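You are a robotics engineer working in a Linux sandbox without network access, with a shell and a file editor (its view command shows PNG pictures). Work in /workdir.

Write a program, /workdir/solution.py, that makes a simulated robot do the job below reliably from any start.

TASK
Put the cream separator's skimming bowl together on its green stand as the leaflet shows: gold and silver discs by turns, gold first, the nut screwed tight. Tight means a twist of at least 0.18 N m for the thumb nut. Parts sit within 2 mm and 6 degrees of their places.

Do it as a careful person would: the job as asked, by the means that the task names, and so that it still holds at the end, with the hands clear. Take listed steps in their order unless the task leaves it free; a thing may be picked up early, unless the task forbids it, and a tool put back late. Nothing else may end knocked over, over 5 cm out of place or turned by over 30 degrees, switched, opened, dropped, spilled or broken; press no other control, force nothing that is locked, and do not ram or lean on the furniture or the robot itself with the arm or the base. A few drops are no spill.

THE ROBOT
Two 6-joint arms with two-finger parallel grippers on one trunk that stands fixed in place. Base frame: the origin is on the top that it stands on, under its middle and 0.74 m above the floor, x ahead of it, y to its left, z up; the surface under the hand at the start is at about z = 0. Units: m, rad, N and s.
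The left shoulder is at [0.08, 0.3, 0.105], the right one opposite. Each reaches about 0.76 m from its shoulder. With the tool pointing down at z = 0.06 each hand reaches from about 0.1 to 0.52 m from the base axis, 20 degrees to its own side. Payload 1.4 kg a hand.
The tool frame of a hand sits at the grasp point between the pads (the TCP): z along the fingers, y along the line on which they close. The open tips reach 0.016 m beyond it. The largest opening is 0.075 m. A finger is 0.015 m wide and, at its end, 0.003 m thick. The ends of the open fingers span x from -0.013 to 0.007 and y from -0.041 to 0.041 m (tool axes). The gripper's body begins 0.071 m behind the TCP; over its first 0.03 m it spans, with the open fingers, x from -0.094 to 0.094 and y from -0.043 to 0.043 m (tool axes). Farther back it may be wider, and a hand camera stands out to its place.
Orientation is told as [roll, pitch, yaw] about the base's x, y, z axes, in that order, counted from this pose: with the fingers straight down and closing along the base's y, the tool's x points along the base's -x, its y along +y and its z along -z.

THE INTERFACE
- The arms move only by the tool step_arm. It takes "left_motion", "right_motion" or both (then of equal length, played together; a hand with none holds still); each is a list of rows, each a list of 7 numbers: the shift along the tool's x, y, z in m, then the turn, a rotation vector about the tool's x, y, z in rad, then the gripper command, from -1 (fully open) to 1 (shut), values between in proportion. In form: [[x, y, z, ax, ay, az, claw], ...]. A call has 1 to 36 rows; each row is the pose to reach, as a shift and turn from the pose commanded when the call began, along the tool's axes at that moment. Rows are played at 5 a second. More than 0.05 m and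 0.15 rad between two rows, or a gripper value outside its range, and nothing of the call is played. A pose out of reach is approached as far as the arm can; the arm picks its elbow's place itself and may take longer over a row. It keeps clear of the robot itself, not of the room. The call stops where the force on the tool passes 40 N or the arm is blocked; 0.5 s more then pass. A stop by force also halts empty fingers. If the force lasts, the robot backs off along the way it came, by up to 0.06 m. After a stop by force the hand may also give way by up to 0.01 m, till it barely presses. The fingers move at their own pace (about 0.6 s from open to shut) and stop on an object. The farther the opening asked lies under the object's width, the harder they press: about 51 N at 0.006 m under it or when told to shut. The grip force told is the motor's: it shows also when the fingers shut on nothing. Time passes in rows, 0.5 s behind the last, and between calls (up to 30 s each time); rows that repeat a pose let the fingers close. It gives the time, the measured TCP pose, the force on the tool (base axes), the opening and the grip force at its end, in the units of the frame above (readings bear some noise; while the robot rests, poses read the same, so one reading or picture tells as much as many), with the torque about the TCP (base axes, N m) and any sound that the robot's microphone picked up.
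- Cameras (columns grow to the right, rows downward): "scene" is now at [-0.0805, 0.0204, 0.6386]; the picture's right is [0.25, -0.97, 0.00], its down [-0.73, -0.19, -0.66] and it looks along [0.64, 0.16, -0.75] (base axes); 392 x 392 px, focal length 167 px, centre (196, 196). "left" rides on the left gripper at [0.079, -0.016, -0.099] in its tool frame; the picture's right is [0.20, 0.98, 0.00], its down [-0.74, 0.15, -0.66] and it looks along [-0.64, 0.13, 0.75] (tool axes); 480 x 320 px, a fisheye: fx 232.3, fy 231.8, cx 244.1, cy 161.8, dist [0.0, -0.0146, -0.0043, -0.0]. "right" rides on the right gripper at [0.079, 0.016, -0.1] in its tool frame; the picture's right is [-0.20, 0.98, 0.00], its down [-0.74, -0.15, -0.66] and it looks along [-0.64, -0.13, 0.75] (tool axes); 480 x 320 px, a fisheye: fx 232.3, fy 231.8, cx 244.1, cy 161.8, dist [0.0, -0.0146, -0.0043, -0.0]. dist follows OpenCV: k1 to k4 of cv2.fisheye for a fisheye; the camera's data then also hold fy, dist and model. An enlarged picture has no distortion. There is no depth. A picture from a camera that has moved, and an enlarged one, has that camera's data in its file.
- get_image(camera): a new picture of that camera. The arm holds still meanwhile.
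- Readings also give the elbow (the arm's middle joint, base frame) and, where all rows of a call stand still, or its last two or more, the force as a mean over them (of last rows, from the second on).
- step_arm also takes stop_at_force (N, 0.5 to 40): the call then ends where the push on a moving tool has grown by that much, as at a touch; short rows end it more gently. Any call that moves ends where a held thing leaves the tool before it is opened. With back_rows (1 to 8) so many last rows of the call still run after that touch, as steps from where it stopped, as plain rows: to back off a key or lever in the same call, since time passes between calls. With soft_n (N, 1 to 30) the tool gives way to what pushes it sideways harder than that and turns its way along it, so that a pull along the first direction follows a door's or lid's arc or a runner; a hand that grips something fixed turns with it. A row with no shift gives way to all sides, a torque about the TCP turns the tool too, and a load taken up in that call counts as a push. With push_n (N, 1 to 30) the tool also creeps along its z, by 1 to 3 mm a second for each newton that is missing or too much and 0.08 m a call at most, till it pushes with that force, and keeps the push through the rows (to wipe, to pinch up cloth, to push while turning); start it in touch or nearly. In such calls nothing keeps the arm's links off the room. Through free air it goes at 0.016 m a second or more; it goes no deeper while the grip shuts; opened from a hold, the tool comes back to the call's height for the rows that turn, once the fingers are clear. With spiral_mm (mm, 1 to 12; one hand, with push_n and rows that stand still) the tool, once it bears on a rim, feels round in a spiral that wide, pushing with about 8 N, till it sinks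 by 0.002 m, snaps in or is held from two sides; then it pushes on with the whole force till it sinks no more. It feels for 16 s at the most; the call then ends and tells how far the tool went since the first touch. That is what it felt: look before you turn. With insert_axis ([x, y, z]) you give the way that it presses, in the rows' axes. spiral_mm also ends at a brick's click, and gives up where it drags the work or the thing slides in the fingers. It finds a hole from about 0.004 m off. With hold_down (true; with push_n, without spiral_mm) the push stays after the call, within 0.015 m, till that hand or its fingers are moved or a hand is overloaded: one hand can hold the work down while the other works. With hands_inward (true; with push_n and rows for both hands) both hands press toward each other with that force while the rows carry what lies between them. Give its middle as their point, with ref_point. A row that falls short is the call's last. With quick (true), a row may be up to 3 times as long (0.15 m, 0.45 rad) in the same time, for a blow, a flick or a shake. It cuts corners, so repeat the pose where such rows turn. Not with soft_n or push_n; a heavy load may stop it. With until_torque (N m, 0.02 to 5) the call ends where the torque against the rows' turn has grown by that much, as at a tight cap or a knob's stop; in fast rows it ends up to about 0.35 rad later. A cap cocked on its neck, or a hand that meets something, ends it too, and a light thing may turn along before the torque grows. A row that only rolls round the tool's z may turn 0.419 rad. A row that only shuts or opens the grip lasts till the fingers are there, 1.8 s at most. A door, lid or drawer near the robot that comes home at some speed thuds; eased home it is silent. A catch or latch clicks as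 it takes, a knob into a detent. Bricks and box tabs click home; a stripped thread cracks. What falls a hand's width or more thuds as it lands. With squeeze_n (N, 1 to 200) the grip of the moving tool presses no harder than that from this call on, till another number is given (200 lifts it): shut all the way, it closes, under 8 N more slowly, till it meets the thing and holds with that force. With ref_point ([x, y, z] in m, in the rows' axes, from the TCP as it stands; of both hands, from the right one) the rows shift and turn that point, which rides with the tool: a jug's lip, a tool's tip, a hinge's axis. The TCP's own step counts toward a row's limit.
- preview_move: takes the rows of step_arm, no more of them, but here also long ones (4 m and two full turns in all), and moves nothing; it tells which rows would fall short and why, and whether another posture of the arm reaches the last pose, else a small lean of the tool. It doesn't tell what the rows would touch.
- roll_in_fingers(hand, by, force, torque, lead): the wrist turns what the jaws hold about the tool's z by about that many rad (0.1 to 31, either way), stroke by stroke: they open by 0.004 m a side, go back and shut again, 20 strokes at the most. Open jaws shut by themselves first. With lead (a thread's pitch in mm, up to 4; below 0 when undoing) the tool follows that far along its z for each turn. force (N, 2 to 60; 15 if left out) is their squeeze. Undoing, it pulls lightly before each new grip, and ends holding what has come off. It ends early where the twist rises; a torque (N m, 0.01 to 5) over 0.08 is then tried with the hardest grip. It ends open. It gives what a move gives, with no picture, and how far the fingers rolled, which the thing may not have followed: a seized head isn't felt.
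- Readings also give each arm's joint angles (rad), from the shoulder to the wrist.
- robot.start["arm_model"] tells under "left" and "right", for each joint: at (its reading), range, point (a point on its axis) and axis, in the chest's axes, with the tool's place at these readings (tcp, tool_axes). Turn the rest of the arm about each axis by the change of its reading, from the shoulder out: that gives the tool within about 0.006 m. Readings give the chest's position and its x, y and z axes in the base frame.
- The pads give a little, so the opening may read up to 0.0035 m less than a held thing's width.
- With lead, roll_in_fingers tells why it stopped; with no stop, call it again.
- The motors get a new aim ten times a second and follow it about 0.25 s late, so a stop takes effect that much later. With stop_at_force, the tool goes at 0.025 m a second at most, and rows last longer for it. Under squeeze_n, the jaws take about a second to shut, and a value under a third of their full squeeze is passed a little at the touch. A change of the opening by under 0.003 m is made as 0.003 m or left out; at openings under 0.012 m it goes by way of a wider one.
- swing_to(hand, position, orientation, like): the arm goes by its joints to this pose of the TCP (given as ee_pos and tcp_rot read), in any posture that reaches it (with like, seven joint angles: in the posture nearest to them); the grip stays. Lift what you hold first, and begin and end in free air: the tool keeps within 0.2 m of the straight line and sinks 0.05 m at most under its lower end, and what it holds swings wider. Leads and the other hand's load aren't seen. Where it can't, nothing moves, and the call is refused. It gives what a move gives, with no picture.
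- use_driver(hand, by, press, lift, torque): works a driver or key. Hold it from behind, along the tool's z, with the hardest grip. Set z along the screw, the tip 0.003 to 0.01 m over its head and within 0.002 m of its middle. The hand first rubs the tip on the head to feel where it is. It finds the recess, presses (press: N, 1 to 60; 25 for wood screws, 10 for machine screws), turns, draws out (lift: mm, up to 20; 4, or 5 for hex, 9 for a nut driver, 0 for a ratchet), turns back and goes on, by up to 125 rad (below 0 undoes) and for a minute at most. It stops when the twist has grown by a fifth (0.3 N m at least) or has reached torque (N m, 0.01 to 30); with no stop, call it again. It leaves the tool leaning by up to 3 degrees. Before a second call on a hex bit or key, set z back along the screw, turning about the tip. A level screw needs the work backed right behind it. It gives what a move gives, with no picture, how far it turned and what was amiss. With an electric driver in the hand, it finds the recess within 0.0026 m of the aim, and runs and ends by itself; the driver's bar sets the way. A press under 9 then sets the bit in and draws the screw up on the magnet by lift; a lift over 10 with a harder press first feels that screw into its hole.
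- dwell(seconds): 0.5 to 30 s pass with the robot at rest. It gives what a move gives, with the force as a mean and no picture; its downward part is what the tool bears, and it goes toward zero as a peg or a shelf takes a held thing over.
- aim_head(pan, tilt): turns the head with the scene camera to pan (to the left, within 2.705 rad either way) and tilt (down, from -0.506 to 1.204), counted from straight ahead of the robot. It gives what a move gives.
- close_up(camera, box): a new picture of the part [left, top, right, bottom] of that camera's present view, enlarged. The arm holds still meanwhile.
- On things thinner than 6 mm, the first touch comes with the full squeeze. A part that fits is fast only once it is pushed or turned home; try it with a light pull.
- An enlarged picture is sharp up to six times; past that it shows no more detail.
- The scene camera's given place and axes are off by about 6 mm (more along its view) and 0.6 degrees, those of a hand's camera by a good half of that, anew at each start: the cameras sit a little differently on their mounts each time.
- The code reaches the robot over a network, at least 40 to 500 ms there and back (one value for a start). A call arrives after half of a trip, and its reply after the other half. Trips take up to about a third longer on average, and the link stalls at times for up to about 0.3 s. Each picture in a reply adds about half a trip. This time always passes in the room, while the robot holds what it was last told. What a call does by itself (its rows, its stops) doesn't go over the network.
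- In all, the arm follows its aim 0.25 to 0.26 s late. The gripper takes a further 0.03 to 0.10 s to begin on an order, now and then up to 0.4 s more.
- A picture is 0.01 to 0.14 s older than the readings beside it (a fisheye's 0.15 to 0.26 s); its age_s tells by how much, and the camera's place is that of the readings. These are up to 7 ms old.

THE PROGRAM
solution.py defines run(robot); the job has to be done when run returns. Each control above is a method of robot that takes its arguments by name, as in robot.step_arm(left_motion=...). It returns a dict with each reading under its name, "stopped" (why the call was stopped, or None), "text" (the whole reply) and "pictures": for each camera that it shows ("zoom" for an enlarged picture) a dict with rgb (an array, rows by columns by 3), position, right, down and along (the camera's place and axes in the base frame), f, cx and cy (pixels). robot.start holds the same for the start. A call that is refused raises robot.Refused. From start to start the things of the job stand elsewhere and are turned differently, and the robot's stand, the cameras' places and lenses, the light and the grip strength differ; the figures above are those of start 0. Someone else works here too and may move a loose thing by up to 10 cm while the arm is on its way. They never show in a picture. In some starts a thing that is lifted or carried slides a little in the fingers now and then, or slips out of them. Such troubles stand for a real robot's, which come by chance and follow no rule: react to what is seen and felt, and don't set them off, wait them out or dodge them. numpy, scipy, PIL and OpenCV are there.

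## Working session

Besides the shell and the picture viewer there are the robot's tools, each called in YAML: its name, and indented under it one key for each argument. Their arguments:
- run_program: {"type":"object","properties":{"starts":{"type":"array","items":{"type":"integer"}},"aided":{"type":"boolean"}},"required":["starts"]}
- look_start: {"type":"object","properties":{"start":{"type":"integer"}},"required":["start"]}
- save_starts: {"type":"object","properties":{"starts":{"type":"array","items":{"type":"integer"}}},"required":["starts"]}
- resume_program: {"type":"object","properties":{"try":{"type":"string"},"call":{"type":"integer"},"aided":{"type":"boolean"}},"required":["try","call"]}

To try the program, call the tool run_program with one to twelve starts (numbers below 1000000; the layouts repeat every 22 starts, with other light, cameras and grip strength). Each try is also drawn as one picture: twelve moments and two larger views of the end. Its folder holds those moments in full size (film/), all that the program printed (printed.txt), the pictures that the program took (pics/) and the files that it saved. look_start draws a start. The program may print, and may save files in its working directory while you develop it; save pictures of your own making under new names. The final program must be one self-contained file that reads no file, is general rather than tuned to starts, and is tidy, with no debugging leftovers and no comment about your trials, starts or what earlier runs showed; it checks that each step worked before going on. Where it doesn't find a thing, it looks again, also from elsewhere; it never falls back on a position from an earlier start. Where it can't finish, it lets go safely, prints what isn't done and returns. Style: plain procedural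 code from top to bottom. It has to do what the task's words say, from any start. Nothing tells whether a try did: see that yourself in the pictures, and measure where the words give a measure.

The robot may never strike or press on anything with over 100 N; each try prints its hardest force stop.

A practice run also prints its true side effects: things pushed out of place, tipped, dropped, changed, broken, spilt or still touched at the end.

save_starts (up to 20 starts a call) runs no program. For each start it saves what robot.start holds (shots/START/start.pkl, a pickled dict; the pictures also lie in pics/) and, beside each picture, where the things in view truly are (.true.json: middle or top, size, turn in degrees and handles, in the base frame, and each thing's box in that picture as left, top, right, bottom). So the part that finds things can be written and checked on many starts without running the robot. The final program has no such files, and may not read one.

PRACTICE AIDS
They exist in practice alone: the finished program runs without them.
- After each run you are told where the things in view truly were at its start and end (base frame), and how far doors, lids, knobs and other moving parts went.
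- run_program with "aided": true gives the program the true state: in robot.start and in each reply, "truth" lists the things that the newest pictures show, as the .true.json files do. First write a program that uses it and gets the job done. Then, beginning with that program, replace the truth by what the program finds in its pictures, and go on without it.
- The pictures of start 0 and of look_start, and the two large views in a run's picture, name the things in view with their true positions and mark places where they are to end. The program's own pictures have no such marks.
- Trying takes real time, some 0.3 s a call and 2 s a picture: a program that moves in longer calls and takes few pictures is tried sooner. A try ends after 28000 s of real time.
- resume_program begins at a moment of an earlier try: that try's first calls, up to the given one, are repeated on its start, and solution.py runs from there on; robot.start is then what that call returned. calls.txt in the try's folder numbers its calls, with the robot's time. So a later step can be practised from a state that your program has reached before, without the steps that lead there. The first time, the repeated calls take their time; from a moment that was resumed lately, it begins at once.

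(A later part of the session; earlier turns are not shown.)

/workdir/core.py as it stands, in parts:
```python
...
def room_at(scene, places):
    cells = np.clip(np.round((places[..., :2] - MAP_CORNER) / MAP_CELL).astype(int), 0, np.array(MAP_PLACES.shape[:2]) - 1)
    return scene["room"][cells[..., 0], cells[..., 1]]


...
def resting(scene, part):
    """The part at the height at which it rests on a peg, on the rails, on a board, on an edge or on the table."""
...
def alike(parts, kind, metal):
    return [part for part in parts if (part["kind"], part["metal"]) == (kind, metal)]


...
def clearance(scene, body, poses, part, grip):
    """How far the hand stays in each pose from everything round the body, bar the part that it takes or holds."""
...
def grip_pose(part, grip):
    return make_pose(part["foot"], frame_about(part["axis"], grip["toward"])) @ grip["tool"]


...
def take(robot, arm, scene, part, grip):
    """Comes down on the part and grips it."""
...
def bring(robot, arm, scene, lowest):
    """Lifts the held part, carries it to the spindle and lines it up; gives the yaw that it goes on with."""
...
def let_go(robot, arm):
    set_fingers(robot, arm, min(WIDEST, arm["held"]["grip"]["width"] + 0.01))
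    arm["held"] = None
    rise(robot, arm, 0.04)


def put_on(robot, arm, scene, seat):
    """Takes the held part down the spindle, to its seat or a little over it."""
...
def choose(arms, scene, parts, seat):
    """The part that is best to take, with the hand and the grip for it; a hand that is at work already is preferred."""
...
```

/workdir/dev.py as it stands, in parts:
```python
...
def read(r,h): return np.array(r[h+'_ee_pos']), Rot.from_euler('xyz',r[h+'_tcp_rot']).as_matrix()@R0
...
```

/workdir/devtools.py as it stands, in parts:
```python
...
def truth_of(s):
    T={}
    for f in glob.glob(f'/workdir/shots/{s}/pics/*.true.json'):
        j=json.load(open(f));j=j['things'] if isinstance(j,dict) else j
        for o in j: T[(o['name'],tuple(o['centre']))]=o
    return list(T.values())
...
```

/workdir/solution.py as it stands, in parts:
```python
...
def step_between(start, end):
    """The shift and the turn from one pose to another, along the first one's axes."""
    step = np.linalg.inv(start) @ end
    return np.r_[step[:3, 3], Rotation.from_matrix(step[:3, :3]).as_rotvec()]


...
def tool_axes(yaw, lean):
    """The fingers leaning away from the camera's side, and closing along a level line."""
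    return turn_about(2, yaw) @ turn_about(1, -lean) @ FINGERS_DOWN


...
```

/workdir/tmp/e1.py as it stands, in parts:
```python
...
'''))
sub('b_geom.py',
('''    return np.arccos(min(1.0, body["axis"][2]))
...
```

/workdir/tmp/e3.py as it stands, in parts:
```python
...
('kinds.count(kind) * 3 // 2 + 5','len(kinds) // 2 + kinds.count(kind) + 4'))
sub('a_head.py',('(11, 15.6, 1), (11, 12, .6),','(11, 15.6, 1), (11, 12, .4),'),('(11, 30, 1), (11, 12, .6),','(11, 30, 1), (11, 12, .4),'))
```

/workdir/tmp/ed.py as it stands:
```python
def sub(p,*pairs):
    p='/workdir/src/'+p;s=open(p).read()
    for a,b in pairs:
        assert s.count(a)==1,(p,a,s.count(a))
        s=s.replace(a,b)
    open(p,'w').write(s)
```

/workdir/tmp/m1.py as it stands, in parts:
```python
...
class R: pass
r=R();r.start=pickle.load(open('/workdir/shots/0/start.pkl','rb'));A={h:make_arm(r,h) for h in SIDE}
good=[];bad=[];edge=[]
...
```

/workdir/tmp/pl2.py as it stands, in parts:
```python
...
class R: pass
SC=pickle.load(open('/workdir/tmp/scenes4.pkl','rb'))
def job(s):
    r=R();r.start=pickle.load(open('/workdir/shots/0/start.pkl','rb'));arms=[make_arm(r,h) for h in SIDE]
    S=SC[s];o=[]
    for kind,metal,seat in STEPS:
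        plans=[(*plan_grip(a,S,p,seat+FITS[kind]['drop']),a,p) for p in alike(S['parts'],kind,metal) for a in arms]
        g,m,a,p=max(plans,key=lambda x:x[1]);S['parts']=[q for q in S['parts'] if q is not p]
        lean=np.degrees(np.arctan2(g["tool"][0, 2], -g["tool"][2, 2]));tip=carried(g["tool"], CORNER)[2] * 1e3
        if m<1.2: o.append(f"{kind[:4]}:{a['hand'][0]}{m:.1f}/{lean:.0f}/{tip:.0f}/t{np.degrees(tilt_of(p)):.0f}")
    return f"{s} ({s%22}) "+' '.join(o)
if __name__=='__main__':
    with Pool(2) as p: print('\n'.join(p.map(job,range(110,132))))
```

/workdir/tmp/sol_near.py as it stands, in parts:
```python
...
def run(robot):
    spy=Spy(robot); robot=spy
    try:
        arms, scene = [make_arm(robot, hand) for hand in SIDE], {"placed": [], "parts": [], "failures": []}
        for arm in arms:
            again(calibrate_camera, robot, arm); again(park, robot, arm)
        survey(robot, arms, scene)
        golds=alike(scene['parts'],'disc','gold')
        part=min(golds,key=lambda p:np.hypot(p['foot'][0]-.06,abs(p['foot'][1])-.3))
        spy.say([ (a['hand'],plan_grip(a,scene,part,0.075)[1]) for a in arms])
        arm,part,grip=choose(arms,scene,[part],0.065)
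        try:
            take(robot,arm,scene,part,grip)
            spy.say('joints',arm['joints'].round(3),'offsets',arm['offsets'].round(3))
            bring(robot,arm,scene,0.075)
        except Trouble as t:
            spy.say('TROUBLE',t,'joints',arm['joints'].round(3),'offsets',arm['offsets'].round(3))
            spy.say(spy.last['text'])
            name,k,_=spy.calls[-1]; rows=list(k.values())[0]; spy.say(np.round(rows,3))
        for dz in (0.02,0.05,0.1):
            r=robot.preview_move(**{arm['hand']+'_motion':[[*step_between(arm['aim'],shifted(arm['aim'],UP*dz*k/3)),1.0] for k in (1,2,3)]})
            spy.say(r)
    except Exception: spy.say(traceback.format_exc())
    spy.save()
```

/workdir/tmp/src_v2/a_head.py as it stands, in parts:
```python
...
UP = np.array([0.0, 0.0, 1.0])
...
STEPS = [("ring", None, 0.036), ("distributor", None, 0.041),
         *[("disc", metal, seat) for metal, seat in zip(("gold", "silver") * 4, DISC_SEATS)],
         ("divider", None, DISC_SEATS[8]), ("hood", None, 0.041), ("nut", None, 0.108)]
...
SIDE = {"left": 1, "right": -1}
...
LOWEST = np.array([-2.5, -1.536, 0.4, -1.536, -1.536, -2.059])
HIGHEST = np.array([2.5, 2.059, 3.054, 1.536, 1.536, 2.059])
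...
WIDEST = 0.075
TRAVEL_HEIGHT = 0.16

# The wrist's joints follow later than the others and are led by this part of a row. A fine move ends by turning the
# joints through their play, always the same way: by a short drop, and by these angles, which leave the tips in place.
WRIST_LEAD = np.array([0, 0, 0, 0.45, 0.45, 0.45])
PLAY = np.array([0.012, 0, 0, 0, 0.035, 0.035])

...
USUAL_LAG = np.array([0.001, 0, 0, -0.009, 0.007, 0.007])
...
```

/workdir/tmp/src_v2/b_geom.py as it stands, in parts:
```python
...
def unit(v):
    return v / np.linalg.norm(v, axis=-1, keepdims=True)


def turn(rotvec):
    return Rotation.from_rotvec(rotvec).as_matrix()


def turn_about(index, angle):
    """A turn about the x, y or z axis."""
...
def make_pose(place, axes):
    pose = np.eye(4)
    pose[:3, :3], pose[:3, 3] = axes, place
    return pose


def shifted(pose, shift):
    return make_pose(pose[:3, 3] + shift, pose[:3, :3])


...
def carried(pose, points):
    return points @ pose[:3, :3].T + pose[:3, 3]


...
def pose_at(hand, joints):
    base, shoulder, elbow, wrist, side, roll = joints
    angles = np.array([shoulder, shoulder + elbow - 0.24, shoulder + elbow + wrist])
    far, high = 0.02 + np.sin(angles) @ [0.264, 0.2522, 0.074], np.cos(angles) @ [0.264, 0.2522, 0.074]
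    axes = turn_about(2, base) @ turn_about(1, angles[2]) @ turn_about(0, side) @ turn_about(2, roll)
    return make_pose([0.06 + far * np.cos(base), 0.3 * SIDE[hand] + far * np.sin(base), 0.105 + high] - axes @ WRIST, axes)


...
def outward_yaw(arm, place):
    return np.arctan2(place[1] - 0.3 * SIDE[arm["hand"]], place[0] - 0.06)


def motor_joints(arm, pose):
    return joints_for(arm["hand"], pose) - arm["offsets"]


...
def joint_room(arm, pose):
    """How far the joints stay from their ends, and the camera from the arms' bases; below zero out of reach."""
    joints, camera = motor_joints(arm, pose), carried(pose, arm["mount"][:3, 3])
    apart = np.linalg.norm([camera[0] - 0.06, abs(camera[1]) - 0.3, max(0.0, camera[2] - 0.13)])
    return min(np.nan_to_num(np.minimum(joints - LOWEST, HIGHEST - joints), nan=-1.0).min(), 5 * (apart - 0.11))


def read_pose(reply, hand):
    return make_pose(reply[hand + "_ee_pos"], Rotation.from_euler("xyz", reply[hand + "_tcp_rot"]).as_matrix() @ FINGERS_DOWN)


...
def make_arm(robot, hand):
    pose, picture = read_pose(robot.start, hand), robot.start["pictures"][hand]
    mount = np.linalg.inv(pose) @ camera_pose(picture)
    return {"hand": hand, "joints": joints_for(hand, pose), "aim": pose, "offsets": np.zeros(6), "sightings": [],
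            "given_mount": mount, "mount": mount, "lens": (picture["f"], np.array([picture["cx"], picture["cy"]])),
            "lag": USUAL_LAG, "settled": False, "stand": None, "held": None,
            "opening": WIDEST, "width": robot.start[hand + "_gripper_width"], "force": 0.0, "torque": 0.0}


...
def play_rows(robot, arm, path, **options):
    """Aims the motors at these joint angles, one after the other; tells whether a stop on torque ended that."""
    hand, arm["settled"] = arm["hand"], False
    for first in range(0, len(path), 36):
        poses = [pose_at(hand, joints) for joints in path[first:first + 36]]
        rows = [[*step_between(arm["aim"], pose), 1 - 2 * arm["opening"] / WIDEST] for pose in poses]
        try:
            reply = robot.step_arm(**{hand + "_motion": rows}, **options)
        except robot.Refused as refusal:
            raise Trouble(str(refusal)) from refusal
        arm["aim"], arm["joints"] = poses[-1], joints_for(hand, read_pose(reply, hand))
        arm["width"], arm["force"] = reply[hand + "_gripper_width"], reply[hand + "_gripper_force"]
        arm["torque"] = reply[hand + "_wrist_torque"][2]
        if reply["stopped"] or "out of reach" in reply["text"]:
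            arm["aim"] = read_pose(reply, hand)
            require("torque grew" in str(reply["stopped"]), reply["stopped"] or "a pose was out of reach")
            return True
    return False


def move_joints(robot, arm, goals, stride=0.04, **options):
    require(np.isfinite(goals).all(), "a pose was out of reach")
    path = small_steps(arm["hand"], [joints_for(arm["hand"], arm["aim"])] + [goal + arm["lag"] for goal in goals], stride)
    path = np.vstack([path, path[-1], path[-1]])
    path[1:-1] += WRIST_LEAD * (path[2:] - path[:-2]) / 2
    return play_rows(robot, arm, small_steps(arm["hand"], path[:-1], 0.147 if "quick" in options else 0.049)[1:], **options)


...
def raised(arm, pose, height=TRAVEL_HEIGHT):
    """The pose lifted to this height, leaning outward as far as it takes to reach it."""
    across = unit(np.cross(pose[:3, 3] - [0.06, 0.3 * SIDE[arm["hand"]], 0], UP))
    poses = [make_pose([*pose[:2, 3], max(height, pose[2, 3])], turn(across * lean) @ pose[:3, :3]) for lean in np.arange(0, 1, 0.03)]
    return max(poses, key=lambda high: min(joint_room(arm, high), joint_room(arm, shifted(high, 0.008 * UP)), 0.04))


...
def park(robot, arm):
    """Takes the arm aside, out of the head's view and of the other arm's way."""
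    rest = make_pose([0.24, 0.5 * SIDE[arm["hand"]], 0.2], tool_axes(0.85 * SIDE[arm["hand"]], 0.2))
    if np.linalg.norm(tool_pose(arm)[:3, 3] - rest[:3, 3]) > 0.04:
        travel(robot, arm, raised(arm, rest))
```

```bash
cd /workdir; python - <<'E'
import sys; sys.path.insert(0,'tmp')
from ed import sub
sub('a_head.py',
("""TRAVEL_HEIGHT = 0.16
""","""TRAVEL_HEIGHT = 0.16

# The flanks of the gripper's body in the tool's frame, and how far they and the camera keep from an arm's base.
FLANKS = np.array([(0, -0.043, -0.085), (0, 0.043, -0.085)])
BASE_GAP = 0.125
"""))
sub('b_geom.py',
('''    """How far the joints stay from their ends, and the camera from the arms' bases; below zero out of reach."""
    joints, camera = motor_joints(arm, pose), carried(pose, arm["mount"][:3, 3])
    apart = np.linalg.norm([camera[0] - 0.06, abs(camera[1]) - 0.3, max(0.0, camera[2] - 0.13)])
    return min(np.nan_to_num(np.minimum(joints - LOWEST, HIGHEST - joints), nan=-1.0).min(), 5 * (apart - 0.11))
''','''    """How far the joints stay from their ends, and the hand from the arms' bases; below zero out of reach."""
    joints, (x, y, z) = motor_joints(arm, pose), carried(pose, np.vstack([FLANKS, arm["mount"][:3, 3]])).T
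    gap = np.linalg.norm([x - 0.06, abs(y) - 0.3, np.maximum(0, z - 0.09)], axis=0).min()
    return min(np.nan_to_num(np.minimum(joints - LOWEST, HIGHEST - joints), nan=-1.0).min(), 5 * (gap - arm["base_gap"]))
'''),
('''"settled": False, "stand": None, "held": None,''','''"settled": False, "base_gap": BASE_GAP, "stand": None, "held": None,'''),
('''            arm["aim"] = read_pose(reply, hand)
''','''            arm["aim"] = read_pose(reply, hand)
            arm["base_gap"] += 0.008 * ("robot's body" in reply["text"])
'''),
('''    path[1:-1] += WRIST_LEAD * (path[2:] - path[:-2]) / 2
''','''    path[1:-1] = np.clip(path[1:-1] + WRIST_LEAD * (path[2:] - path[:-2]) / 2, LOWEST + 0.01, HIGHEST - 0.01)
'''),
('''    """The pose lifted to this height, leaning outward as far as it takes to reach it."""
    across = unit(np.cross(pose[:3, 3] - [0.06, 0.3 * SIDE[arm["hand"]], 0], UP))
    poses = [make_pose([*pose[:2, 3], max(height, pose[2, 3])], turn(across * lean) @ pose[:3, :3]) for lean in np.arange(0, 1, 0.03)]
    return max(poses, key=lambda high: min(joint_room(arm, high), joint_room(arm, shifted(high, 0.008 * UP)), 0.04))
''','''    """The pose lifted to this height and turned as little as it takes to reach it, by choice to lean outward."""
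    across = -turn_about(2, outward_yaw(arm, pose[:3, 3]))[:, 1]
    ways = [across] + [0.5 * unit(np.array(way)) for way in itertools.product((-1, 0, 1), repeat=3) if any(way)]
    choices = []
    for angle, way in itertools.product(np.arange(0, 1.2, 0.03), ways):
        high = make_pose([*pose[:2, 3], max(height, pose[2, 3])], turn(angle * way) @ pose[:3, :3])
        choices.append((min(joint_room(arm, high), joint_room(arm, shifted(high, 0.008 * UP))), high))
        if choices[-1][0] > 0.04:
            break
    return max(choices, key=lambda choice: choice[0])[1]
'''))
E
python build.py
cat > tmp/kin.py <<'E'
# kinematic dry run of all steps on the surveyed scenes; checks rows against limits, tight body model and obstacles
import sys;sys.path.insert(0,'/workdir')
from devtools import *
from multiprocessing import Pool
import copy
np.set_printoptions(suppress=True,precision=3,linewidth=160)
core.trace=lambda *a,**k:0
SC=pickle.load(open('/workdir/tmp/scenes4.pkl','rb')); START=pickle.load(open('/workdir/shots/0/start.pkl','rb'))
class R: start=START
LOG=[]
def play(robot,arm,path,**o):
    LOG.append((arm['hand'],np.array(path),arm['opening'],arm['held'] and dict(arm['held']))); arm['aim']=pose_at(arm['hand'],path[-1]); arm['joints']=path[-1]-arm['lag']; return False
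def sight(robot,arm,scene,part,guess,reach): arm['sightings'].append(0); return guess
def shut(robot,arm,sq): arm['width'],arm['force'],arm['opening']=arm['held']['grip']['width']-.001,20,arm['held']['grip']['width']
def lineup(robot,arm,*a): arm['stand']['sighted']=True
core.play_rows,core.sight_part,core.shut,core.line_up=play,sight,shut,lineup
def body_gap(h,j):
    T=pose_at(h,j); w=carried(T,np.array([(0.079,-0.016*SIDE[h],-0.099),(0,.043,-.085),(0,-.043,-.085)]))
    return np.linalg.norm([w[:,0]-.06,abs(w[:,1])-.3,np.maximum(0,w[:,2]-.09)],axis=0).min()
def one(arms,S,parts,kind,seat):
    arm,p,g=core.choose(arms,S,parts,seat)
    if g is None: return p,f'{kind} NO GRIP at {p["foot"]}',[]
    core.park(None,arms[arm is arms[0]]); LOG.clear()
    try:
        core.take(None,arm,S,p,g); n=len(LOG)
        if kind=='nut': core.bring(None,arm,S,seat)
        else: core.put_on(None,arm,S,seat)
        core.let_go(None,arm)
    except Trouble as t: return p,f'{kind} TROUBLE {t} at {p["foot"]}',[]
    J=np.vstack([l[1] for l in LOG]); h=arm['hand']
    gap=min(body_gap(h,j) for j in J); clip=np.minimum(J-LOWEST,HIGHEST-J).min()
    cl=[]
    for _,path,op,held in LOG:
        T=[pose_at(h,j-USUAL_LAG) for j in path]; T=[t for t in T if np.linalg.norm(t[:3,3]-grip_pose(p,g)[:3,3])>0.02 and np.linalg.norm(t[:2,3]-S['stand']['foot'][:2])>0.045]
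        for t in T: cl.append(clearance(S,{'foot':t[:3,3]},[t],p,dict(g,opening=max(op,.02)))[0])
    note=f"{kind[:4]}:{h[0]} at {p['foot'][:2]} gap {gap:.3f} lim {clip:.3f} clear {min(cl)*1e3:.0f}" if gap<0.128 or clip<0.011 or min(cl)<0.004 else ''
    return p,note,[(h,J)] if gap<0.15 else []
def job(s):
    arms=[make_arm(R,h) for h in SIDE]; S=copy.copy(SC[s]); S['failures']=[]; o=[]; near=[]
    for a in arms: a['stand']=dict(S['stand'],sighted=False); core.park(None,a)
    for kind,metal,seat in STEPS:
        p,note,J=one(arms,S,alike(S['parts'],kind,metal),kind,seat); S['parts']=[q for q in S['parts'] if q is not p]
        o+=[note]*bool(note); near+=J
    return f"{s} ({s%22}) "+' | '.join(o),near
if __name__=='__main__':
    with Pool(2) as p: r=p.map(job,range(110,132),1)
    print('\n'.join(x[0] for x in r)); pickle.dump([j for x in r for j in x[1]],open('/workdir/tmp/near.pkl','wb')); print(sum(len(x[1]) for x in r))
E
time python tmp/kin.py
```

```text
110 (0) 
111 (1) disc:l at [0.462 0.307] gap 0.290 lim 0.097 clear 0
112 (2) 
113 (3) 
114 (4) 
115 (5) 
116 (6) disc:r at [ 0.23  -0.094] gap 0.192 lim 0.290 clear -5 | divi:l at [ 0.397 -0.115] gap 0.264 lim 0.256 clear 1
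117 (7) disc NO GRIP at [0.219 0.353 0.007]
118 (8) 
119 (9) 
120 (10) 
121 (11) 
122 (12) 
123 (13) disc:l at [0.491 0.292] gap 0.313 lim 0.415 clear 4
124 (14) 
125 (15) disc:l at [0.529 0.306] gap 0.298 lim 0.104 clear -1
126 (16) 
127 (17) 
128 (18) 
129 (19) 
130 (20) 
131 (21) 
5
real	4m28.158s
user	8m32.614s
sys	0m15.473s
```

```bash
cd /workdir; cat > tmp/m4.py <<'E'
import sys;sys.path.insert(0,'/workdir')
from devtools import *
np.set_printoptions(suppress=True,precision=3,linewidth=160)
good,bad,edge=pickle.load(open('tmp/map.pkl','rb'))
P=lambda J:np.array([pose_at('left',j) for j in J])
G,B=P(good[::3]),P((bad+edge)/2)
G=G[(G[:,0,3]>0.12)&(np.hypot(G[:,0,3]-.06,G[:,1,3]-.3)<0.28)]; keep=(B[:,0,3]>0.11)&(B[:,1,3]>0.07); B=B[keep]; bad=bad[keep]
print(len(G),len(B))
def W(T,pts): return np.einsum('nij,kj->nki',T[:,:3,:3],pts)+T[:,None,:3,3]-[.06,.3,0]
def model(T,x,K,box):
    S=x[:4*K].reshape(K,4); w=W(T,S[:,:3]); hx,hy,top,cx=x[4*K:]
    d=np.sqrt(np.maximum(0,abs(w[...,0]-cx)-abs(hx)*box)**2+np.maximum(0,abs(w[...,1])-abs(hy)*box)**2+np.maximum(0,w[...,2]-top)**2)
    return (d-S[:,3]).min(1)
rng=np.random.default_rng(0)
base=[(0.079,-.016,-.099,.09),(0,.043,-.085,.09),(0,-.043,-.085,.09),(0,0,-.14,.1),(0,.04,0,.07),(0,-.04,0,.07)]
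for K,box in((3,0),(3,1),(4,1),(6,0),(6,1)):
    best=None
    for t in range(8):
        x0=np.r_[(np.array(base[:K])+rng.normal(0,.012,(K,4))-[0,0,0,.03*box]).ravel(),.03,.04,.07,0]
        f=lambda x:np.r_[model(B,x,K,box),np.minimum(model(G,x,K,box),0),0.01*(x-x0)]/0.002
        r=least_squares(f,x0,loss='soft_l1',max_nfev=60,x_scale=.01)
        if best is None or r.cost<best.cost: best=r
    e=model(B,best.x,K,box); print(K,box,round(best.cost),np.percentile(e,[0,5,50,95,99,100])*1e3,model(G,best.x,K,box).min()*1e3); print(best.x[:4*K].reshape(K,4),best.x[4*K:])
E
time python tmp/m4.py
```

```text
6390 244
3 0 577 [-15.929  -5.697   0.254  25.921  37.181  46.661] -11.7289560945594
[[ 0.093 -0.018 -0.104  0.076]
 [ 0.     0.056 -0.048  0.075]
 [-0.006 -0.046 -0.052  0.087]] [ 0.03   0.04   0.095 -0.002]
3 1 579 [-16.175  -5.605   0.349  26.122  37.545  46.697] -11.584751292438265
[[ 0.093 -0.018 -0.104  0.076]
 [ 0.001  0.057 -0.048  0.073]
 [-0.003 -0.05  -0.051  0.081]] [ 0.     0.     0.096 -0.001]
4 1 535 [-22.069  -6.024   0.164  17.79   32.441  47.242] -16.07916694730015
[[ 0.094 -0.019 -0.103  0.075]
 [-0.     0.056 -0.047  0.075]
 [-0.019 -0.016 -0.05   0.116]
 [-0.043 -0.101 -0.154  0.09 ]] [ 0.145  0.     0.093 -0.146]
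6 0 450 [-15.312  -5.097   0.311  16.74   31.054  46.899] -12.330103978006532
[[ 0.096 -0.019 -0.102  0.075]
 [ 0.059  0.06  -0.13   0.027]
 [-0.024 -0.005  0.004  0.119]
 [-0.193 -0.035 -0.275  0.285]
 [-0.     0.06  -0.05   0.074]
 [ 0.008 -0.062 -0.05   0.068]] [ 0.03   0.04   0.093 -0.002]
6 1 506 [-15.651  -5.591   0.436  17.416  32.364  46.945] -11.417890299318861
[[ 0.095 -0.018 -0.103  0.074]
 [-0.001  0.047 -0.115  0.021]
 [-0.021 -0.097 -0.142  0.071]
 [ 0.017  0.002 -0.12   0.084]
 [ 0.001  0.058 -0.047  0.072]
 [-0.014 -0.022 -0.05   0.108]] [0.    0.001 0.094 0.   ]
real	2m38.921s
user	4m34.764s
sys	0m0.124s
```

```bash
cd /workdir; cat > tmp/m5.py <<'E'
exec(open('tmp/m4.py').read().split('rng=')[0])
pts=np.array([(0.094,-.018,-.104),(0,.055,-.05),(0,-.055,-.05)])
def gap(T):
    w=W(T,pts); return np.sqrt(w[...,0]**2+w[...,1]**2+np.maximum(0,w[...,2]-.095)**2)
g=gap(B); print(np.percentile(g.min(1),[0,25,50,75,90,95,100]))
for i in np.argsort(-g.min(1))[:30]:
    wr=W(B[i:i+1],np.array([[0,0,-.13],[0,0,-.1663]]))[0]
    print(g[i],'tcp',B[i,:3,3]-[.06,.3,0],'j',bad[i],'cam',W(B[i:i+1],pts)[0,0],'wr',wr[0],np.hypot(*wr[0,:2]).round(3))
w=W(G,np.array([[0,0,-.13]]))[:,0]; d=np.sqrt(w[:,0]**2+w[:,1]**2+np.maximum(0,w[:,2]-.095)**2); print(np.percentile(d,[0,.1,1,5]))
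E
python tmp/m5.py
```

```text
6390 244
[0.059 0.073 0.076 0.079 0.092 0.102 0.122]
[0.122 0.228 0.235] tcp [ 0.133 -0.22   0.01 ] j [-1.105 -0.426  2.803  0.045 -0.058 -0.066] cam [ 0.039 -0.115  0.029] wr [ 0.085 -0.151  0.11 ] 0.173
[0.115 0.166 0.213] tcp [ 0.183 -0.113  0.025] j [-0.807 -0.721  2.834  0.33  -0.444 -0.475] cam [ 0.042 -0.107  0.029] wr [ 0.091 -0.097  0.115] 0.133
[0.125 0.209 0.114] tcp [0.121 0.13  0.027] j [ 1.261 -0.525  2.661  0.807  0.698  1.267] cam [-0.019  0.123  0.043] wr [0.035 0.137 0.124] 0.142
[0.127 0.209 0.113] tcp [ 0.067 -0.162  0.014] j [-0.748 -0.489  2.693  0.759  0.687  1.293] cam [ 0.123 -0.034  0.032] wr [ 0.11  -0.09   0.113] 0.142
[0.112 0.213 0.129] tcp [0.18  0.068 0.022] j [ 0.836 -0.586  2.759  0.604  0.759  1.072] cam [0.044 0.103 0.023] wr [0.091 0.103 0.11 ] 0.137
[0.212 0.111 0.221] tcp [ 0.066 -0.154  0.014] j [-1.404 -0.326  2.545  0.964 -0.487 -1.659] cam [-0.057 -0.204  0.062] wr [ 0.007 -0.169  0.129] 0.169
[0.106 0.132 0.123] tcp [0.07  0.06  0.141] j [ 0.772 -0.956  2.275  1.382  0.076  0.159] cam [-0.027 -0.028  0.194] wr [0.023 0.029 0.258] 0.037
[0.183 0.214 0.104] tcp [ 0.096 -0.126  0.008] j [-1.039 -0.376  2.587  0.922  0.15   1.512] cam [ 0.176 -0.051  0.097] wr [ 0.112 -0.115  0.136] 0.16
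[0.104 0.191 0.212] tcp [ 0.173 -0.153  0.049] j [-0.839 -0.778  2.789  0.31  -0.209 -0.191] cam [ 0.044 -0.094  0.049] wr [ 0.09  -0.102  0.136] 0.136
[0.103 0.142 0.114] tcp [0.106 0.    0.092] j [-0.091 -0.493  2.326  1.312 -0.001  0.218] cam [0.011 0.011 0.197] wr [ 0.106 -0.     0.222] 0.106
[0.105 0.192 0.103] tcp [ 0.087 -0.126  0.021] j [-0.896 -0.53   2.614  0.862  0.273  0.938] cam [ 0.105 -0.003  0.088] wr [ 0.1   -0.086  0.144] 0.131
[0.196 0.102 0.212] tcp [ 0.109 -0.123  0.016] j [-1.406 -0.23   2.57   1.052 -0.772 -1.921] cam [-0.012 -0.196  0.021] wr [ 0.023 -0.161  0.106] 0.162
[0.102 0.14  0.129] tcp [ 0.063 -0.092  0.116] j [-0.971 -0.688  2.294  1.314  0.024  0.108] cam [-0.006  0.001  0.197] wr [ 0.05  -0.066  0.243] 0.083
[0.102 0.204 0.123] tcp [ 0.058 -0.172  0.01 ] j [-0.906 -0.592  2.753  0.619  0.563  0.961] cam [ 0.095 -0.037  0.034] wr [ 0.089 -0.098  0.113] 0.132
[0.182 0.1   0.208] tcp [ 0.056 -0.142  0.01 ] j [-0.886 -0.299  2.559  0.905  0.045 -1.088] cam [-0.027 -0.178  0.119] wr [ 0.062 -0.141  0.14 ] 0.154
[0.121 0.197 0.099] tcp [ 0.089 -0.114  0.017] j [-1.177 -0.302  2.532  0.937 -0.03   0.865] cam [ 0.114 -0.026  0.124] wr [ 0.087 -0.118  0.146] 0.147
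[0.131 0.2   0.099] tcp [ 0.067 -0.143  0.027] j [-0.895 -0.528  2.601  0.928  0.463  1.265] cam [ 0.129 -0.026  0.076] wr [ 0.102 -0.094  0.142] 0.139
[0.098 0.121 0.179] tcp [ 0.163 -0.013  0.011] j [-0.255 -0.7    2.765  0.656 -0.324 -0.618] cam [ 0.05  -0.085  0.054] wr [ 0.104 -0.04   0.123] 0.112
[0.109 0.19  0.097] tcp [ 0.098 -0.113  0.009] j [-0.79  -0.521  2.658  0.827  0.275  0.989] cam [0.108 0.01  0.078] wr [ 0.107 -0.072  0.132] 0.129
[0.095 0.11  0.17 ] tcp [ 0.155 -0.006  0.023] j [-0.285 -0.815  2.757  0.759 -0.39  -0.679] cam [ 0.044 -0.085  0.059] wr [ 0.092 -0.039  0.132] 0.1
[0.192 0.2   0.095] tcp [ 0.069 -0.125  0.049] j [-0.962 -0.459  2.463  1.23   0.332  1.849] cam [ 0.18  -0.066  0.115] wr [ 0.111 -0.11   0.171] 0.156
[0.18  0.093 0.201] tcp [ 0.083 -0.128  0.015] j [-1.234 -0.471  2.62   0.937 -0.465 -1.448] cam [-0.041 -0.175  0.065] wr [ 0.026 -0.141  0.131] 0.144
[0.172 0.203 0.093] tcp [ 0.077 -0.127  0.024] j [-0.97  -0.453  2.559  1.037  0.306  1.573] cam [ 0.167 -0.044  0.095] wr [ 0.109 -0.105  0.148] 0.151
[0.092 0.187 0.2  ] tcp [ 0.183 -0.128  0.019] j [-0.694 -0.823  2.947  0.15  -0.141 -0.119] cam [ 0.052 -0.076  0.014] wr [ 0.096 -0.08   0.103] 0.125
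[0.092 0.208 0.141] tcp [0.188 0.062 0.051] j [ 0.686 -0.738  2.703  0.629  0.607  0.752] cam [0.048 0.078 0.057] wr [0.098 0.085 0.142] 0.129
[0.092 0.167 0.12 ] tcp [0.112 0.069 0.061] j [ 0.406 -0.319  2.362  1.157 -0.021  0.349] cam [0.025 0.046 0.17 ] wr [0.12  0.069 0.19 ] 0.138
[0.091 0.219 0.195] tcp [ 0.109 -0.195  0.007] j [-1.018 -0.389  2.653  0.392  0.117  0.217] cam [ 0.051 -0.075  0.053] wr [ 0.09  -0.136  0.121] 0.163
[0.09  0.167 0.11 ] tcp [ 0.074 -0.108  0.068] j [-1.089 -0.46   2.395  1.148  0.03   0.467] cam [ 0.054 -0.008  0.166] wr [ 0.074 -0.1    0.198] 0.124
[0.089 0.154 0.143] tcp [0.113 0.078 0.085] j [ 0.588 -0.467  2.328  1.174  0.01   0.089] cam [0.03  0.012 0.178] wr [0.101 0.071 0.214] 0.123
[0.154 0.194 0.089] tcp [ 0.059 -0.125  0.074] j [-1.312 -0.511  2.392  1.218  0.091  1.132] cam [ 0.127 -0.045  0.168] wr [ 0.069 -0.117  0.203] 0.136
[0.091 0.1   0.12  0.147]
```

```bash
cd /workdir; cat > tmp/m6.py <<'E'
exec(open('tmp/m4.py').read().split('rng=')[0])
res=[]
for cam in ((0.094,-.018,-.104),(0.079,-.016,-.099)):
 for fy,fz in ((.055,-.05),(.05,-.04),(.043,-.071)):
  for top in (.095,.11,.12):
   for wide in (0.06,0.08,0.1,0.12):
    for low in (0.0,0.02):
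     pts=np.array([cam,(0,fy,fz),(0,-fy,fz)])
     def gap(T):
        w=W(T,pts); x,y,z=w[...,0],abs(w[...,1]),w[...,2]
        return np.minimum(np.sqrt(x**2+y**2+np.maximum(0,z-top)**2),np.sqrt(x**2+np.maximum(0,y-wide)**2+(z-low)**2)).min(1)
     b,g=gap(B),gap(G); t=np.percentile(b,99)
     res.append(((g>t).mean().round(3),cam,fy,fz,top,wide,low,np.percentile(b,[0,25,50,75,95,99,100])))
res.sort(key=lambda r:-r[0])
for r in res[:8]+[r for r in res if r[1][0]<.09][:6]: print(*r)
E
python tmp/m6.py
```

```text
6390 244
0.937 (0.079, -0.016, -0.099) 0.05 -0.04 0.11 0.06 0.0 [0.06  0.075 0.08  0.084 0.09  0.093 0.098]
0.931 (0.079, -0.016, -0.099) 0.055 -0.05 0.11 0.06 0.0 [0.06  0.073 0.077 0.083 0.091 0.093 0.095]
0.929 (0.094, -0.018, -0.104) 0.055 -0.05 0.12 0.06 0.02 [0.049 0.065 0.07  0.074 0.079 0.084 0.095]
0.929 (0.079, -0.016, -0.099) 0.05 -0.04 0.11 0.08 0.0 [0.06  0.073 0.079 0.083 0.09  0.093 0.098]
0.929 (0.079, -0.016, -0.099) 0.05 -0.04 0.12 0.06 0.0 [0.054 0.073 0.079 0.083 0.09  0.093 0.098]
0.927 (0.094, -0.018, -0.104) 0.05 -0.04 0.11 0.06 0.0 [0.056 0.07  0.075 0.079 0.085 0.09  0.098]
0.924 (0.079, -0.016, -0.099) 0.055 -0.05 0.11 0.08 0.0 [0.06  0.072 0.077 0.082 0.091 0.093 0.095]
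0.923 (0.079, -0.016, -0.099) 0.05 -0.04 0.11 0.06 0.02 [0.056 0.071 0.077 0.082 0.09  0.093 0.094]
0.937 (0.079, -0.016, -0.099) 0.05 -0.04 0.11 0.06 0.0 [0.06  0.075 0.08  0.084 0.09  0.093 0.098]
0.931 (0.079, -0.016, -0.099) 0.055 -0.05 0.11 0.06 0.0 [0.06  0.073 0.077 0.083 0.091 0.093 0.095]
0.929 (0.079, -0.016, -0.099) 0.05 -0.04 0.11 0.08 0.0 [0.06  0.073 0.079 0.083 0.09  0.093 0.098]
0.929 (0.079, -0.016, -0.099) 0.05 -0.04 0.12 0.06 0.0 [0.054 0.073 0.079 0.083 0.09  0.093 0.098]
0.924 (0.079, -0.016, -0.099) 0.055 -0.05 0.11 0.08 0.0 [0.06  0.072 0.077 0.082 0.091 0.093 0.095]
0.923 (0.079, -0.016, -0.099) 0.05 -0.04 0.11 0.06 0.02 [0.056 0.071 0.077 0.082 0.09  0.093 0.094]
```

```bash
cd /workdir; python - <<'E'
import sys; sys.path.insert(0,'tmp')
from ed import sub
sub('a_head.py',
("""FLANKS = np.array([(0, -0.043, -0.085), (0, 0.043, -0.085)])
BASE_GAP = 0.125
""","""FLANKS = np.array([(0, -0.055, -0.05), (0, 0.055, -0.05)])
BASE_GAP = 0.09
"""))
sub('b_geom.py',
('''    gap = np.linalg.norm([x - 0.06, abs(y) - 0.3, np.maximum(0, z - 0.09)], axis=0).min()
''','''    column = [x - 0.06, abs(y) - 0.3, np.maximum(0, z - 0.11)]
    plate = [x - 0.06, np.maximum(0, abs(abs(y) - 0.3) - 0.06), z]
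    gap = np.linalg.norm([column, plate], axis=1).min()
'''))
s=open('tmp/kin.py').read()
a=s.index('def body_gap'); b=s.index('def one')
s=s[:a]+'''def body_gap(h,j):
    T=pose_at(h,j); x,y,z=carried(T,np.array([(0.079,-0.016*SIDE[h],-0.099),(0,.055,-.05),(0,-.055,-.05)])).T
    x,y=x-.06,abs(abs(y)-.3)
    return min(np.linalg.norm([x,y,np.maximum(0,z-.11)],axis=0).min(),np.linalg.norm([x,np.maximum(0,y-.06),z],axis=0).min())
'''+s[b:]
s=s.replace('gap<0.128','gap<0.1').replace('gap<0.15','gap<0.125')
open('tmp/kin.py','w').write(s)
E
python build.py; time python tmp/kin.py
```

```text
110 (0) 
111 (1) disc:l at [0.462 0.307] gap 0.285 lim 0.074 clear 0
112 (2) 
113 (3) 
114 (4) 
115 (5) 
116 (6) disc:r at [ 0.23  -0.094] gap 0.177 lim 0.290 clear -5 | divi:l at [ 0.397 -0.115] gap 0.247 lim 0.256 clear 1
117 (7) disc:l at [0.219 0.353] gap 0.099 lim 0.052 clear 11
118 (8) 
119 (9) 
120 (10) 
121 (11) 
122 (12) 
123 (13) disc:l at [0.491 0.292] gap 0.312 lim 0.415 clear 4
124 (14) 
125 (15) disc:l at [0.529 0.306] gap 0.294 lim 0.104 clear -1
126 (16) 
127 (17) 
128 (18) 
129 (19) 
130 (20) 
131 (21) 
33
real	4m40.462s
user	8m44.290s
sys	0m18.616s
```

```bash
cd /workdir; cat > tmp/kin2.py <<'E'
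import sys;sys.path.insert(0,'/workdir/tmp')
from kin import *
def job2(seed):
    rng=np.random.default_rng(seed); S=copy.copy(SC[110+seed%22]); S['failures']=[]
    arms=[make_arm(R,h) for h in SIDE]
    for a in arms: a['stand']=dict(S['stand'],sighted=False); core.park(None,a)
    kind,metal,seat=STEPS[rng.choice([0,1,2,5,8,9,10,11,12])]
    old=alike(S['parts'],kind,metal)[0]; rest=[p for p in S['parts'] if p is not old]
    while True:
        a,d,s=rng.uniform(-1.3,.7),rng.uniform(.11,.22),rng.choice([-1,1])
        p=resting(S,dict(old,axis=UP,foot=np.array([.06+d*np.cos(a),s*(.3+d*np.sin(a)),0])))
        if p['foot'][0]>.13 and room_at(S,p['foot'])>.06 and all(apart(p,q)>.07 for q in rest+S['pegs']): break
    S['parts']=rest+[p]
    p,note,J=one(arms,S,[p],kind,seat)
    return (f'{seed} d={d:.3f} '+note if note else ''),J
if __name__=='__main__':
    with Pool(2) as p: r=p.map(job2,range(260),4)
    print('\n'.join(x[0] for x in r if x[0])); pickle.dump([j for x in r for j in x[1]],open('/workdir/tmp/near2.pkl','wb')); print(sum(len(x[1]) for x in r))
E
time python tmp/kin2.py
```

```text
8 d=0.145 divi:r at [ 0.173 -0.391] gap 0.099 lim 0.031 clear 60
12 d=0.131 disc NO GRIP at [ 0.168 -0.373  0.   ]
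15 d=0.148 nut:r at [ 0.207 -0.32 ] gap 0.094 lim 0.045 clear 47
18 d=0.141 nut NO GRIP at [ 0.2   -0.319  0.   ]
19 d=0.140 disc NO GRIP at [ 0.179 -0.373  0.   ]
37 d=0.118 dist:r at [0.178 0.303] gap 0.106 lim 0.137 clear -0
43 d=0.139 disc:r at [ 0.196 -0.328] gap 0.095 lim 0.024 clear 48
53 d=0.146 divi:l at [ 0.205 -0.32 ] gap 0.095 lim 0.130 clear 19
70 d=0.145 disc:r at [ 0.204 -0.321] gap 0.099 lim 0.087 clear 22
76 d=0.119 disc NO GRIP at [ 0.177 -0.317  0.   ]
94 d=0.128 ring:l at [ 0.183 -0.265] gap 0.126 lim 0.133 clear -5
105 d=0.121 disc NO GRIP at [0.154 0.376 0.   ]
116 d=0.145 disc:r at [ 0.196 -0.249] gap 0.097 lim 0.016 clear 11
118 d=0.141 disc NO GRIP at [0.178 0.376 0.   ]
126 d=0.117 disc NO GRIP at [ 0.158 -0.365  0.   ]
130 d=0.110 divider NO GRIP at [ 0.169 -0.314  0.   ]
136 d=0.140 nut:l at [0.199 0.319] gap 0.095 lim 0.089 clear 13
147 d=0.180 ring:l at [0.233 0.347] gap 0.098 lim 0.155 clear 17
155 d=0.150 dist:r at [ 0.2   -0.353] gap 0.096 lim 0.058 clear 78
194 d=0.161 nut:l at [ 0.212 -0.247] gap 0.096 lim 0.128 clear 21
196 d=0.122 disc NO GRIP at [0.164 0.364 0.   ]
198 d=0.120 disc NO GRIP at [0.173 0.34  0.   ]
202 d=0.143 dist:l at [ 0.203 -0.311] gap 0.095 lim 0.139 clear 31
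208 d=0.133 nut:r at [0.193 0.308] gap 0.104 lim 0.138 clear -5
210 d=0.112 disc:l at [ 0.171 -0.293] gap 0.098 lim 0.070 clear 7
217 d=0.110 divider NO GRIP at [ 0.156 -0.354  0.   ]
219 d=0.135 distributor NO GRIP at [ 0.165 -0.384  0.   ]
234 d=0.141 disc:l at [0.19  0.245] gap 0.097 lim 0.068 clear 22
235 d=0.149 divi:r at [ 0.199 -0.355] gap 0.097 lim 0.054 clear 58
242 d=0.156 divi:r at [ 0.201 -0.367] gap 0.095 lim 0.010 clear 76
248 d=0.149 disc:r at [ 0.204 -0.262] gap 0.099 lim 0.072 clear 6
250 d=0.118 disc NO GRIP at [ 0.178 -0.301  0.   ]
259 d=0.144 dist:l at [ 0.204 -0.304] gap 0.099 lim 0.137 clear 28
181
real	2m28.168s
user	4m51.079s
sys	0m1.872s
```

```bash
cd /workdir; cat > tmp/sol_prev.py <<'E'
import sys; sys.path.insert(0,'/workdir')
from devtools import *
def gap(h,j):
    T=pose_at(h,j); x,y,z=carried(T,np.array([(0.079,-0.016*SIDE[h],-0.099),(0,.055,-.05),(0,-.055,-.05)])).T
    x,y=x-.06,abs(abs(y)-.3)
    return min(np.linalg.norm([x,y,np.maximum(0,z-.11)],axis=0).min(),np.linalg.norm([x,np.maximum(0,y-.06),z],axis=0).min())
def run(robot):
    core.trace=lambda *a,**k:0
    arms={h:make_arm(robot,h) for h in SIDE}
    for arm in arms.values(): park(robot,arm)
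    ok=0; out=[]
    for name in ('near','near2'):
        for n,(h,J) in enumerate(pickle.load(open(f'/workdir/tmp/{name}.pkl','rb'))):
            g=np.array([gap(h,j) for j in J]); last=min(len(J)-1,np.where(g<0.13)[0].max()+4)
            idx=np.unique(np.r_[np.linspace(0,last,34).round().astype(int),g.argmin()])
            rows=[[*step_between(arms[h]['aim'],pose_at(h,j)),-1.0] for j in J[idx]]
            try: t=robot.preview_move(**{h+'_motion':rows})['text']
            except robot.Refused as e: t='REFUSED '+str(e)
            if t.startswith('every'): ok+=1
            else: print(name,n,h,g.min().round(3),pose_at(h,J[g.argmin()])[:3,3].round(3),t[:170]); out.append((h,J[idx],t))
    print('ok',ok); pickle.dump(out,open('bad.pkl','wb'))
E
cp tmp/sol_prev.py solution.py
```

```text
(no output)
```

run_program:
  starts: [36]
  aided: true

```text
start 36: the program ran to its end; ended at 28 s after 216 calls; force stops 0; side effects: none; picture: runs/034_start36/film.png
truly, at the start (base frame, m): bowl stand middle [0.426, 0.028, 0.061], turned 72.0 degrees; rubber ring middle [0.242, -0.212, 0.02], turned -94.0 degrees; distributor middle [0.342, -0.205, 0.037], turned 88.0 degrees; studded disc middle [0.276, 0.303, 0.026], turned -89.0 degrees; plain disc middle [0.367, 0.214, 0.026], turned -49.0 degrees; studded disc middle [0.457, 0.215, 0.026], turned -9.0 degrees; plain disc middle [0.277, 0.213, 0.026], turned 31.0 degrees; studded disc middle [0.177, -0.207, 0.012], turned -85.0 degrees; plain disc middle [0.456, 0.305, 0.026], turned 111.0 degrees; studded disc middle [0.366, 0.304, 0.026], turned 151.0 degrees; plain disc middle [0.338, -0.128, 0.026], turned -174.0 degrees; dividing disc middle [0.427, -0.135, 0.033], turned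 -94.0 degrees; bowl hood middle [0.411, -0.259, 0.042], turned -88.0 degrees; thumb nut middle [0.296, -0.297, 0.015], turned -94.0 degrees; disc board middle [0.366, 0.259, 0.019], turned -89.0 degrees; hood board middle [0.332, -0.214, 0.019], turned -94.0 degrees
truly, at the end (base frame, m): bowl stand middle [0.426, 0.028, 0.061], turned 72.0 degrees; rubber ring middle [0.242, -0.212, 0.02], turned -94.0 degrees; distributor middle [0.342, -0.205, 0.037], turned 88.0 degrees; studded disc middle [0.276, 0.303, 0.026], turned -89.0 degrees; plain disc middle [0.367, 0.214, 0.026], turned -49.0 degrees; studded disc middle [0.457, 0.215, 0.026], turned -9.0 degrees; plain disc middle [0.277, 0.213, 0.026], turned 31.0 degrees; studded disc middle [0.177, -0.207, 0.012], turned -85.0 degrees; plain disc middle [0.456, 0.305, 0.026], turned 111.0 degrees; studded disc middle [0.366, 0.304, 0.026], turned 151.0 degrees; plain disc middle [0.338, -0.128, 0.026], turned -174.0 degrees; dividing disc middle [0.427, -0.135, 0.033], turned -94.0 degrees; bowl hood middle [0.411, -0.259, 0.042], turned -88.0 degrees; thumb nut middle [0.296, -0.297, 0.015], turned -94.0 degrees; green t-shirt middle [0.442, 0.518, 0.038], its own corners (two of the hem, then the upper outer ends) [[0.372, 0.519, 0.006], [0.429, 0.518, 0.005], [0.469, 0.424, 0.005], [0.382, 0.6, 0.009]], the middle of its top edge [0.534, 0.512, 0.006], 21% lying open; wash pan middle [0.435, 0.515, 0.038], turned -90.0 degrees
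the arm can't take that pose from this posture; short by 0.034 m and 4.59 rad; another posture of the arm reaches the las
near2 47 right 0.102 [0.177 0.267 0.013] right hand would fall short: row 29 (row 29: the arm would meet the other arm; short by 0.004 m and 0.0 rad; another posture of the arm reaches the last pose)
near2 60 left 0.117 [0.169 0.156 0.02 ] left hand would fall short: row 16, 17, 18, 19, 20, 21, 22, 23, 24, 25, 26, 27, 28, 29, 30, 31, 32, 33, 34 (row 16: joint 4 at its end (1 is at the shoulder); short by 0.
near2 64 right 0.109 [0.156 0.232 0.014] REFUSED row 27 goes too far
near2 67 left 0.115 [ 0.153 -0.222  0.015] left hand would fall short: row 18, 19 (row 18: joint 4 at its end (1 is at the shoulder); short by 0.059 m and 4.608 rad; another posture of the arm reaches the last pos
near2 68 left 0.117 [0.188 0.193 0.034] REFUSED row 29 goes too far
near2 83 left 0.12 [ 0.136 -0.214  0.014] left hand would fall short: row 17 (row 17: joint 4 at its end (1 is at the shoulder); short by 0.055 m and 4.346 rad; another posture of the arm reaches the last pose)
near2 104 left 0.119 [ 0.146 -0.216  0.034] left hand would fall short: row 31 (row 31: the arm would meet the robot's body; short by 0.007 m and 0.0 rad; another posture of the arm reaches the last pose)
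near2 108 left 0.12 [ 0.142 -0.209  0.021] REFUSED row 27 goes too far
near2 114 right 0.115 [0.165 0.235 0.014] right hand would fall short: row 19, 20 (row 19: the arm can't take that pose from this posture; short by 0.034 m and 4.555 rad; another posture of the arm reaches the la
near2 125 right 0.123 [0.145 0.2   0.014] REFUSED row 28 goes too far
near2 135 right 0.123 [0.148 0.217 0.014] right hand would fall short: row 18 (row 18: joint 4 at its end (1 is at the shoulder); short by 0.029 m and 4.468 rad; another posture of the arm reaches the last pose)
near2 138 right 0.113 [0.162 0.231 0.014] right hand would fall short: row 19, 21 (row 19: the arm can't take that pose from this posture; short by 0.036 m and 4.695 rad; another posture of the arm reaches the la
near2 143 left 0.098 [ 0.175 -0.288  0.013] left hand would fall short: row 25, 28, 29 (row 25: the arm would meet the other arm; short by 0.005 m and 0.017 rad; another posture of the arm reaches the last pose)
near2 174 left 0.104 [ 0.183 -0.292  0.013] left hand would fall short: row 29 (row 29: the arm would meet the other arm; short by 0.008 m and 0.0 rad; another posture of the arm reaches the last pose)
ok 195
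```

```bash
cd /workdir; cp tmp/final_v2.py solution.py; head -7 runs/034_start36/printed.txt | cut -c1-200; python - <<'E'
import sys;sys.path.insert(0,'/workdir')
from devtools import *
np.set_printoptions(suppress=True,precision=2,linewidth=160)
for h,J,t in pickle.load(open('runs/034_start36/bad.pkl','rb')):
    rest=make_pose([0.24, 0.5 * SIDE[h], 0.2], tool_axes(0.85 * SIDE[h], 0.2))
    rv=np.array([step_between(rest,pose_at(h,j))[3:] for j in J])
    print(h,np.linalg.norm(rv,axis=1).max().round(2),np.linalg.norm(np.diff(rv,axis=0),axis=1).max().round(2),t[-150:][:100])
E
```

```text
near2 13 left 0.122 [ 0.138 -0.205  0.034] left hand would fall short: row 31 (row 31: the arm would meet the robot's body; short by 0.009 m and 0.0 rad; another posture of the arm reaches the last po
near2 15 right 0.108 [0.158 0.24  0.014] REFUSED row 27 goes too far
near2 16 left 0.124 [ 0.143 -0.213  0.032] left hand would fall short: row 20, 22, 24, 27 (row 20: the arm can't take that pose from this posture; short by 0.008 m and 4.904 rad; another posture of th
near2 23 right 0.118 [0.15  0.21  0.014] REFUSED row 28 goes too far
near2 35 right 0.114 [0.164 0.242 0.02 ] right hand would fall short: row 19, 21 (row 19: the arm can't take that pose from this posture; short by 0.034 m and 4.59 rad; another posture of the arm reac
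near2 47 right 0.102 [0.177 0.267 0.013] right hand would fall short: row 29 (row 29: the arm would meet the other arm; short by 0.004 m and 0.0 rad; another posture of the arm reaches the last pose)
near2 60 left 0.117 [0.169 0.156 0.02 ] left hand would fall short: row 16, 17, 18, 19, 20, 21, 22, 23, 24, 25, 26, 27, 28, 29, 30, 31, 32, 33, 34 (row 16: joint 4 at its end (1 is at the shoulder); s
left 2.99 0.21 would fall short: row 31 (row 31: the arm would meet the robot's body; short by 0.009 m and 0.0 rad;
right 3.13 6.26 REFUSED row 27 goes too far
left 3.14 6.27  22, 24, 27 (row 20: the arm can't take that pose from this posture; short by 0.008 m and 4.904 rad;
right 3.14 6.26 REFUSED row 28 goes too far
right 3.14 6.26 : row 19, 21 (row 19: the arm can't take that pose from this posture; short by 0.034 m and 4.59 rad;
right 2.97 0.24 nd would fall short: row 29 (row 29: the arm would meet the other arm; short by 0.004 m and 0.0 rad;
left 3.14 6.06 , 31, 32, 33, 34 (row 16: joint 4 at its end (1 is at the shoulder); short by 0.014 m and 3.107 rad;
right 3.14 6.26 REFUSED row 27 goes too far
left 3.13 6.23 hort: row 18, 19 (row 18: joint 4 at its end (1 is at the shoulder); short by 0.059 m and 4.608 rad;
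left 3.14 6.27 REFUSED row 29 goes too far
left 3.13 6.06 ll short: row 17 (row 17: joint 4 at its end (1 is at the shoulder); short by 0.055 m and 4.346 rad;
left 2.98 0.2 would fall short: row 31 (row 31: the arm would meet the robot's body; short by 0.007 m and 0.0 rad;
left 3.14 6.26 REFUSED row 27 goes too far
right 3.14 0.21  row 19, 20 (row 19: the arm can't take that pose from this posture; short by 0.034 m and 4.555 rad;
right 3.14 6.27 REFUSED row 28 goes too far
right 3.12 6.17 ll short: row 18 (row 18: joint 4 at its end (1 is at the shoulder); short by 0.029 m and 4.468 rad;
right 3.14 6.28  row 19, 21 (row 19: the arm can't take that pose from this posture; short by 0.036 m and 4.695 rad;
left 2.97 0.24 all short: row 25, 28, 29 (row 25: the arm would meet the other arm; short by 0.005 m and 0.017 rad;
left 2.98 0.23 nd would fall short: row 29 (row 29: the arm would meet the other arm; short by 0.008 m and 0.0 rad;
```

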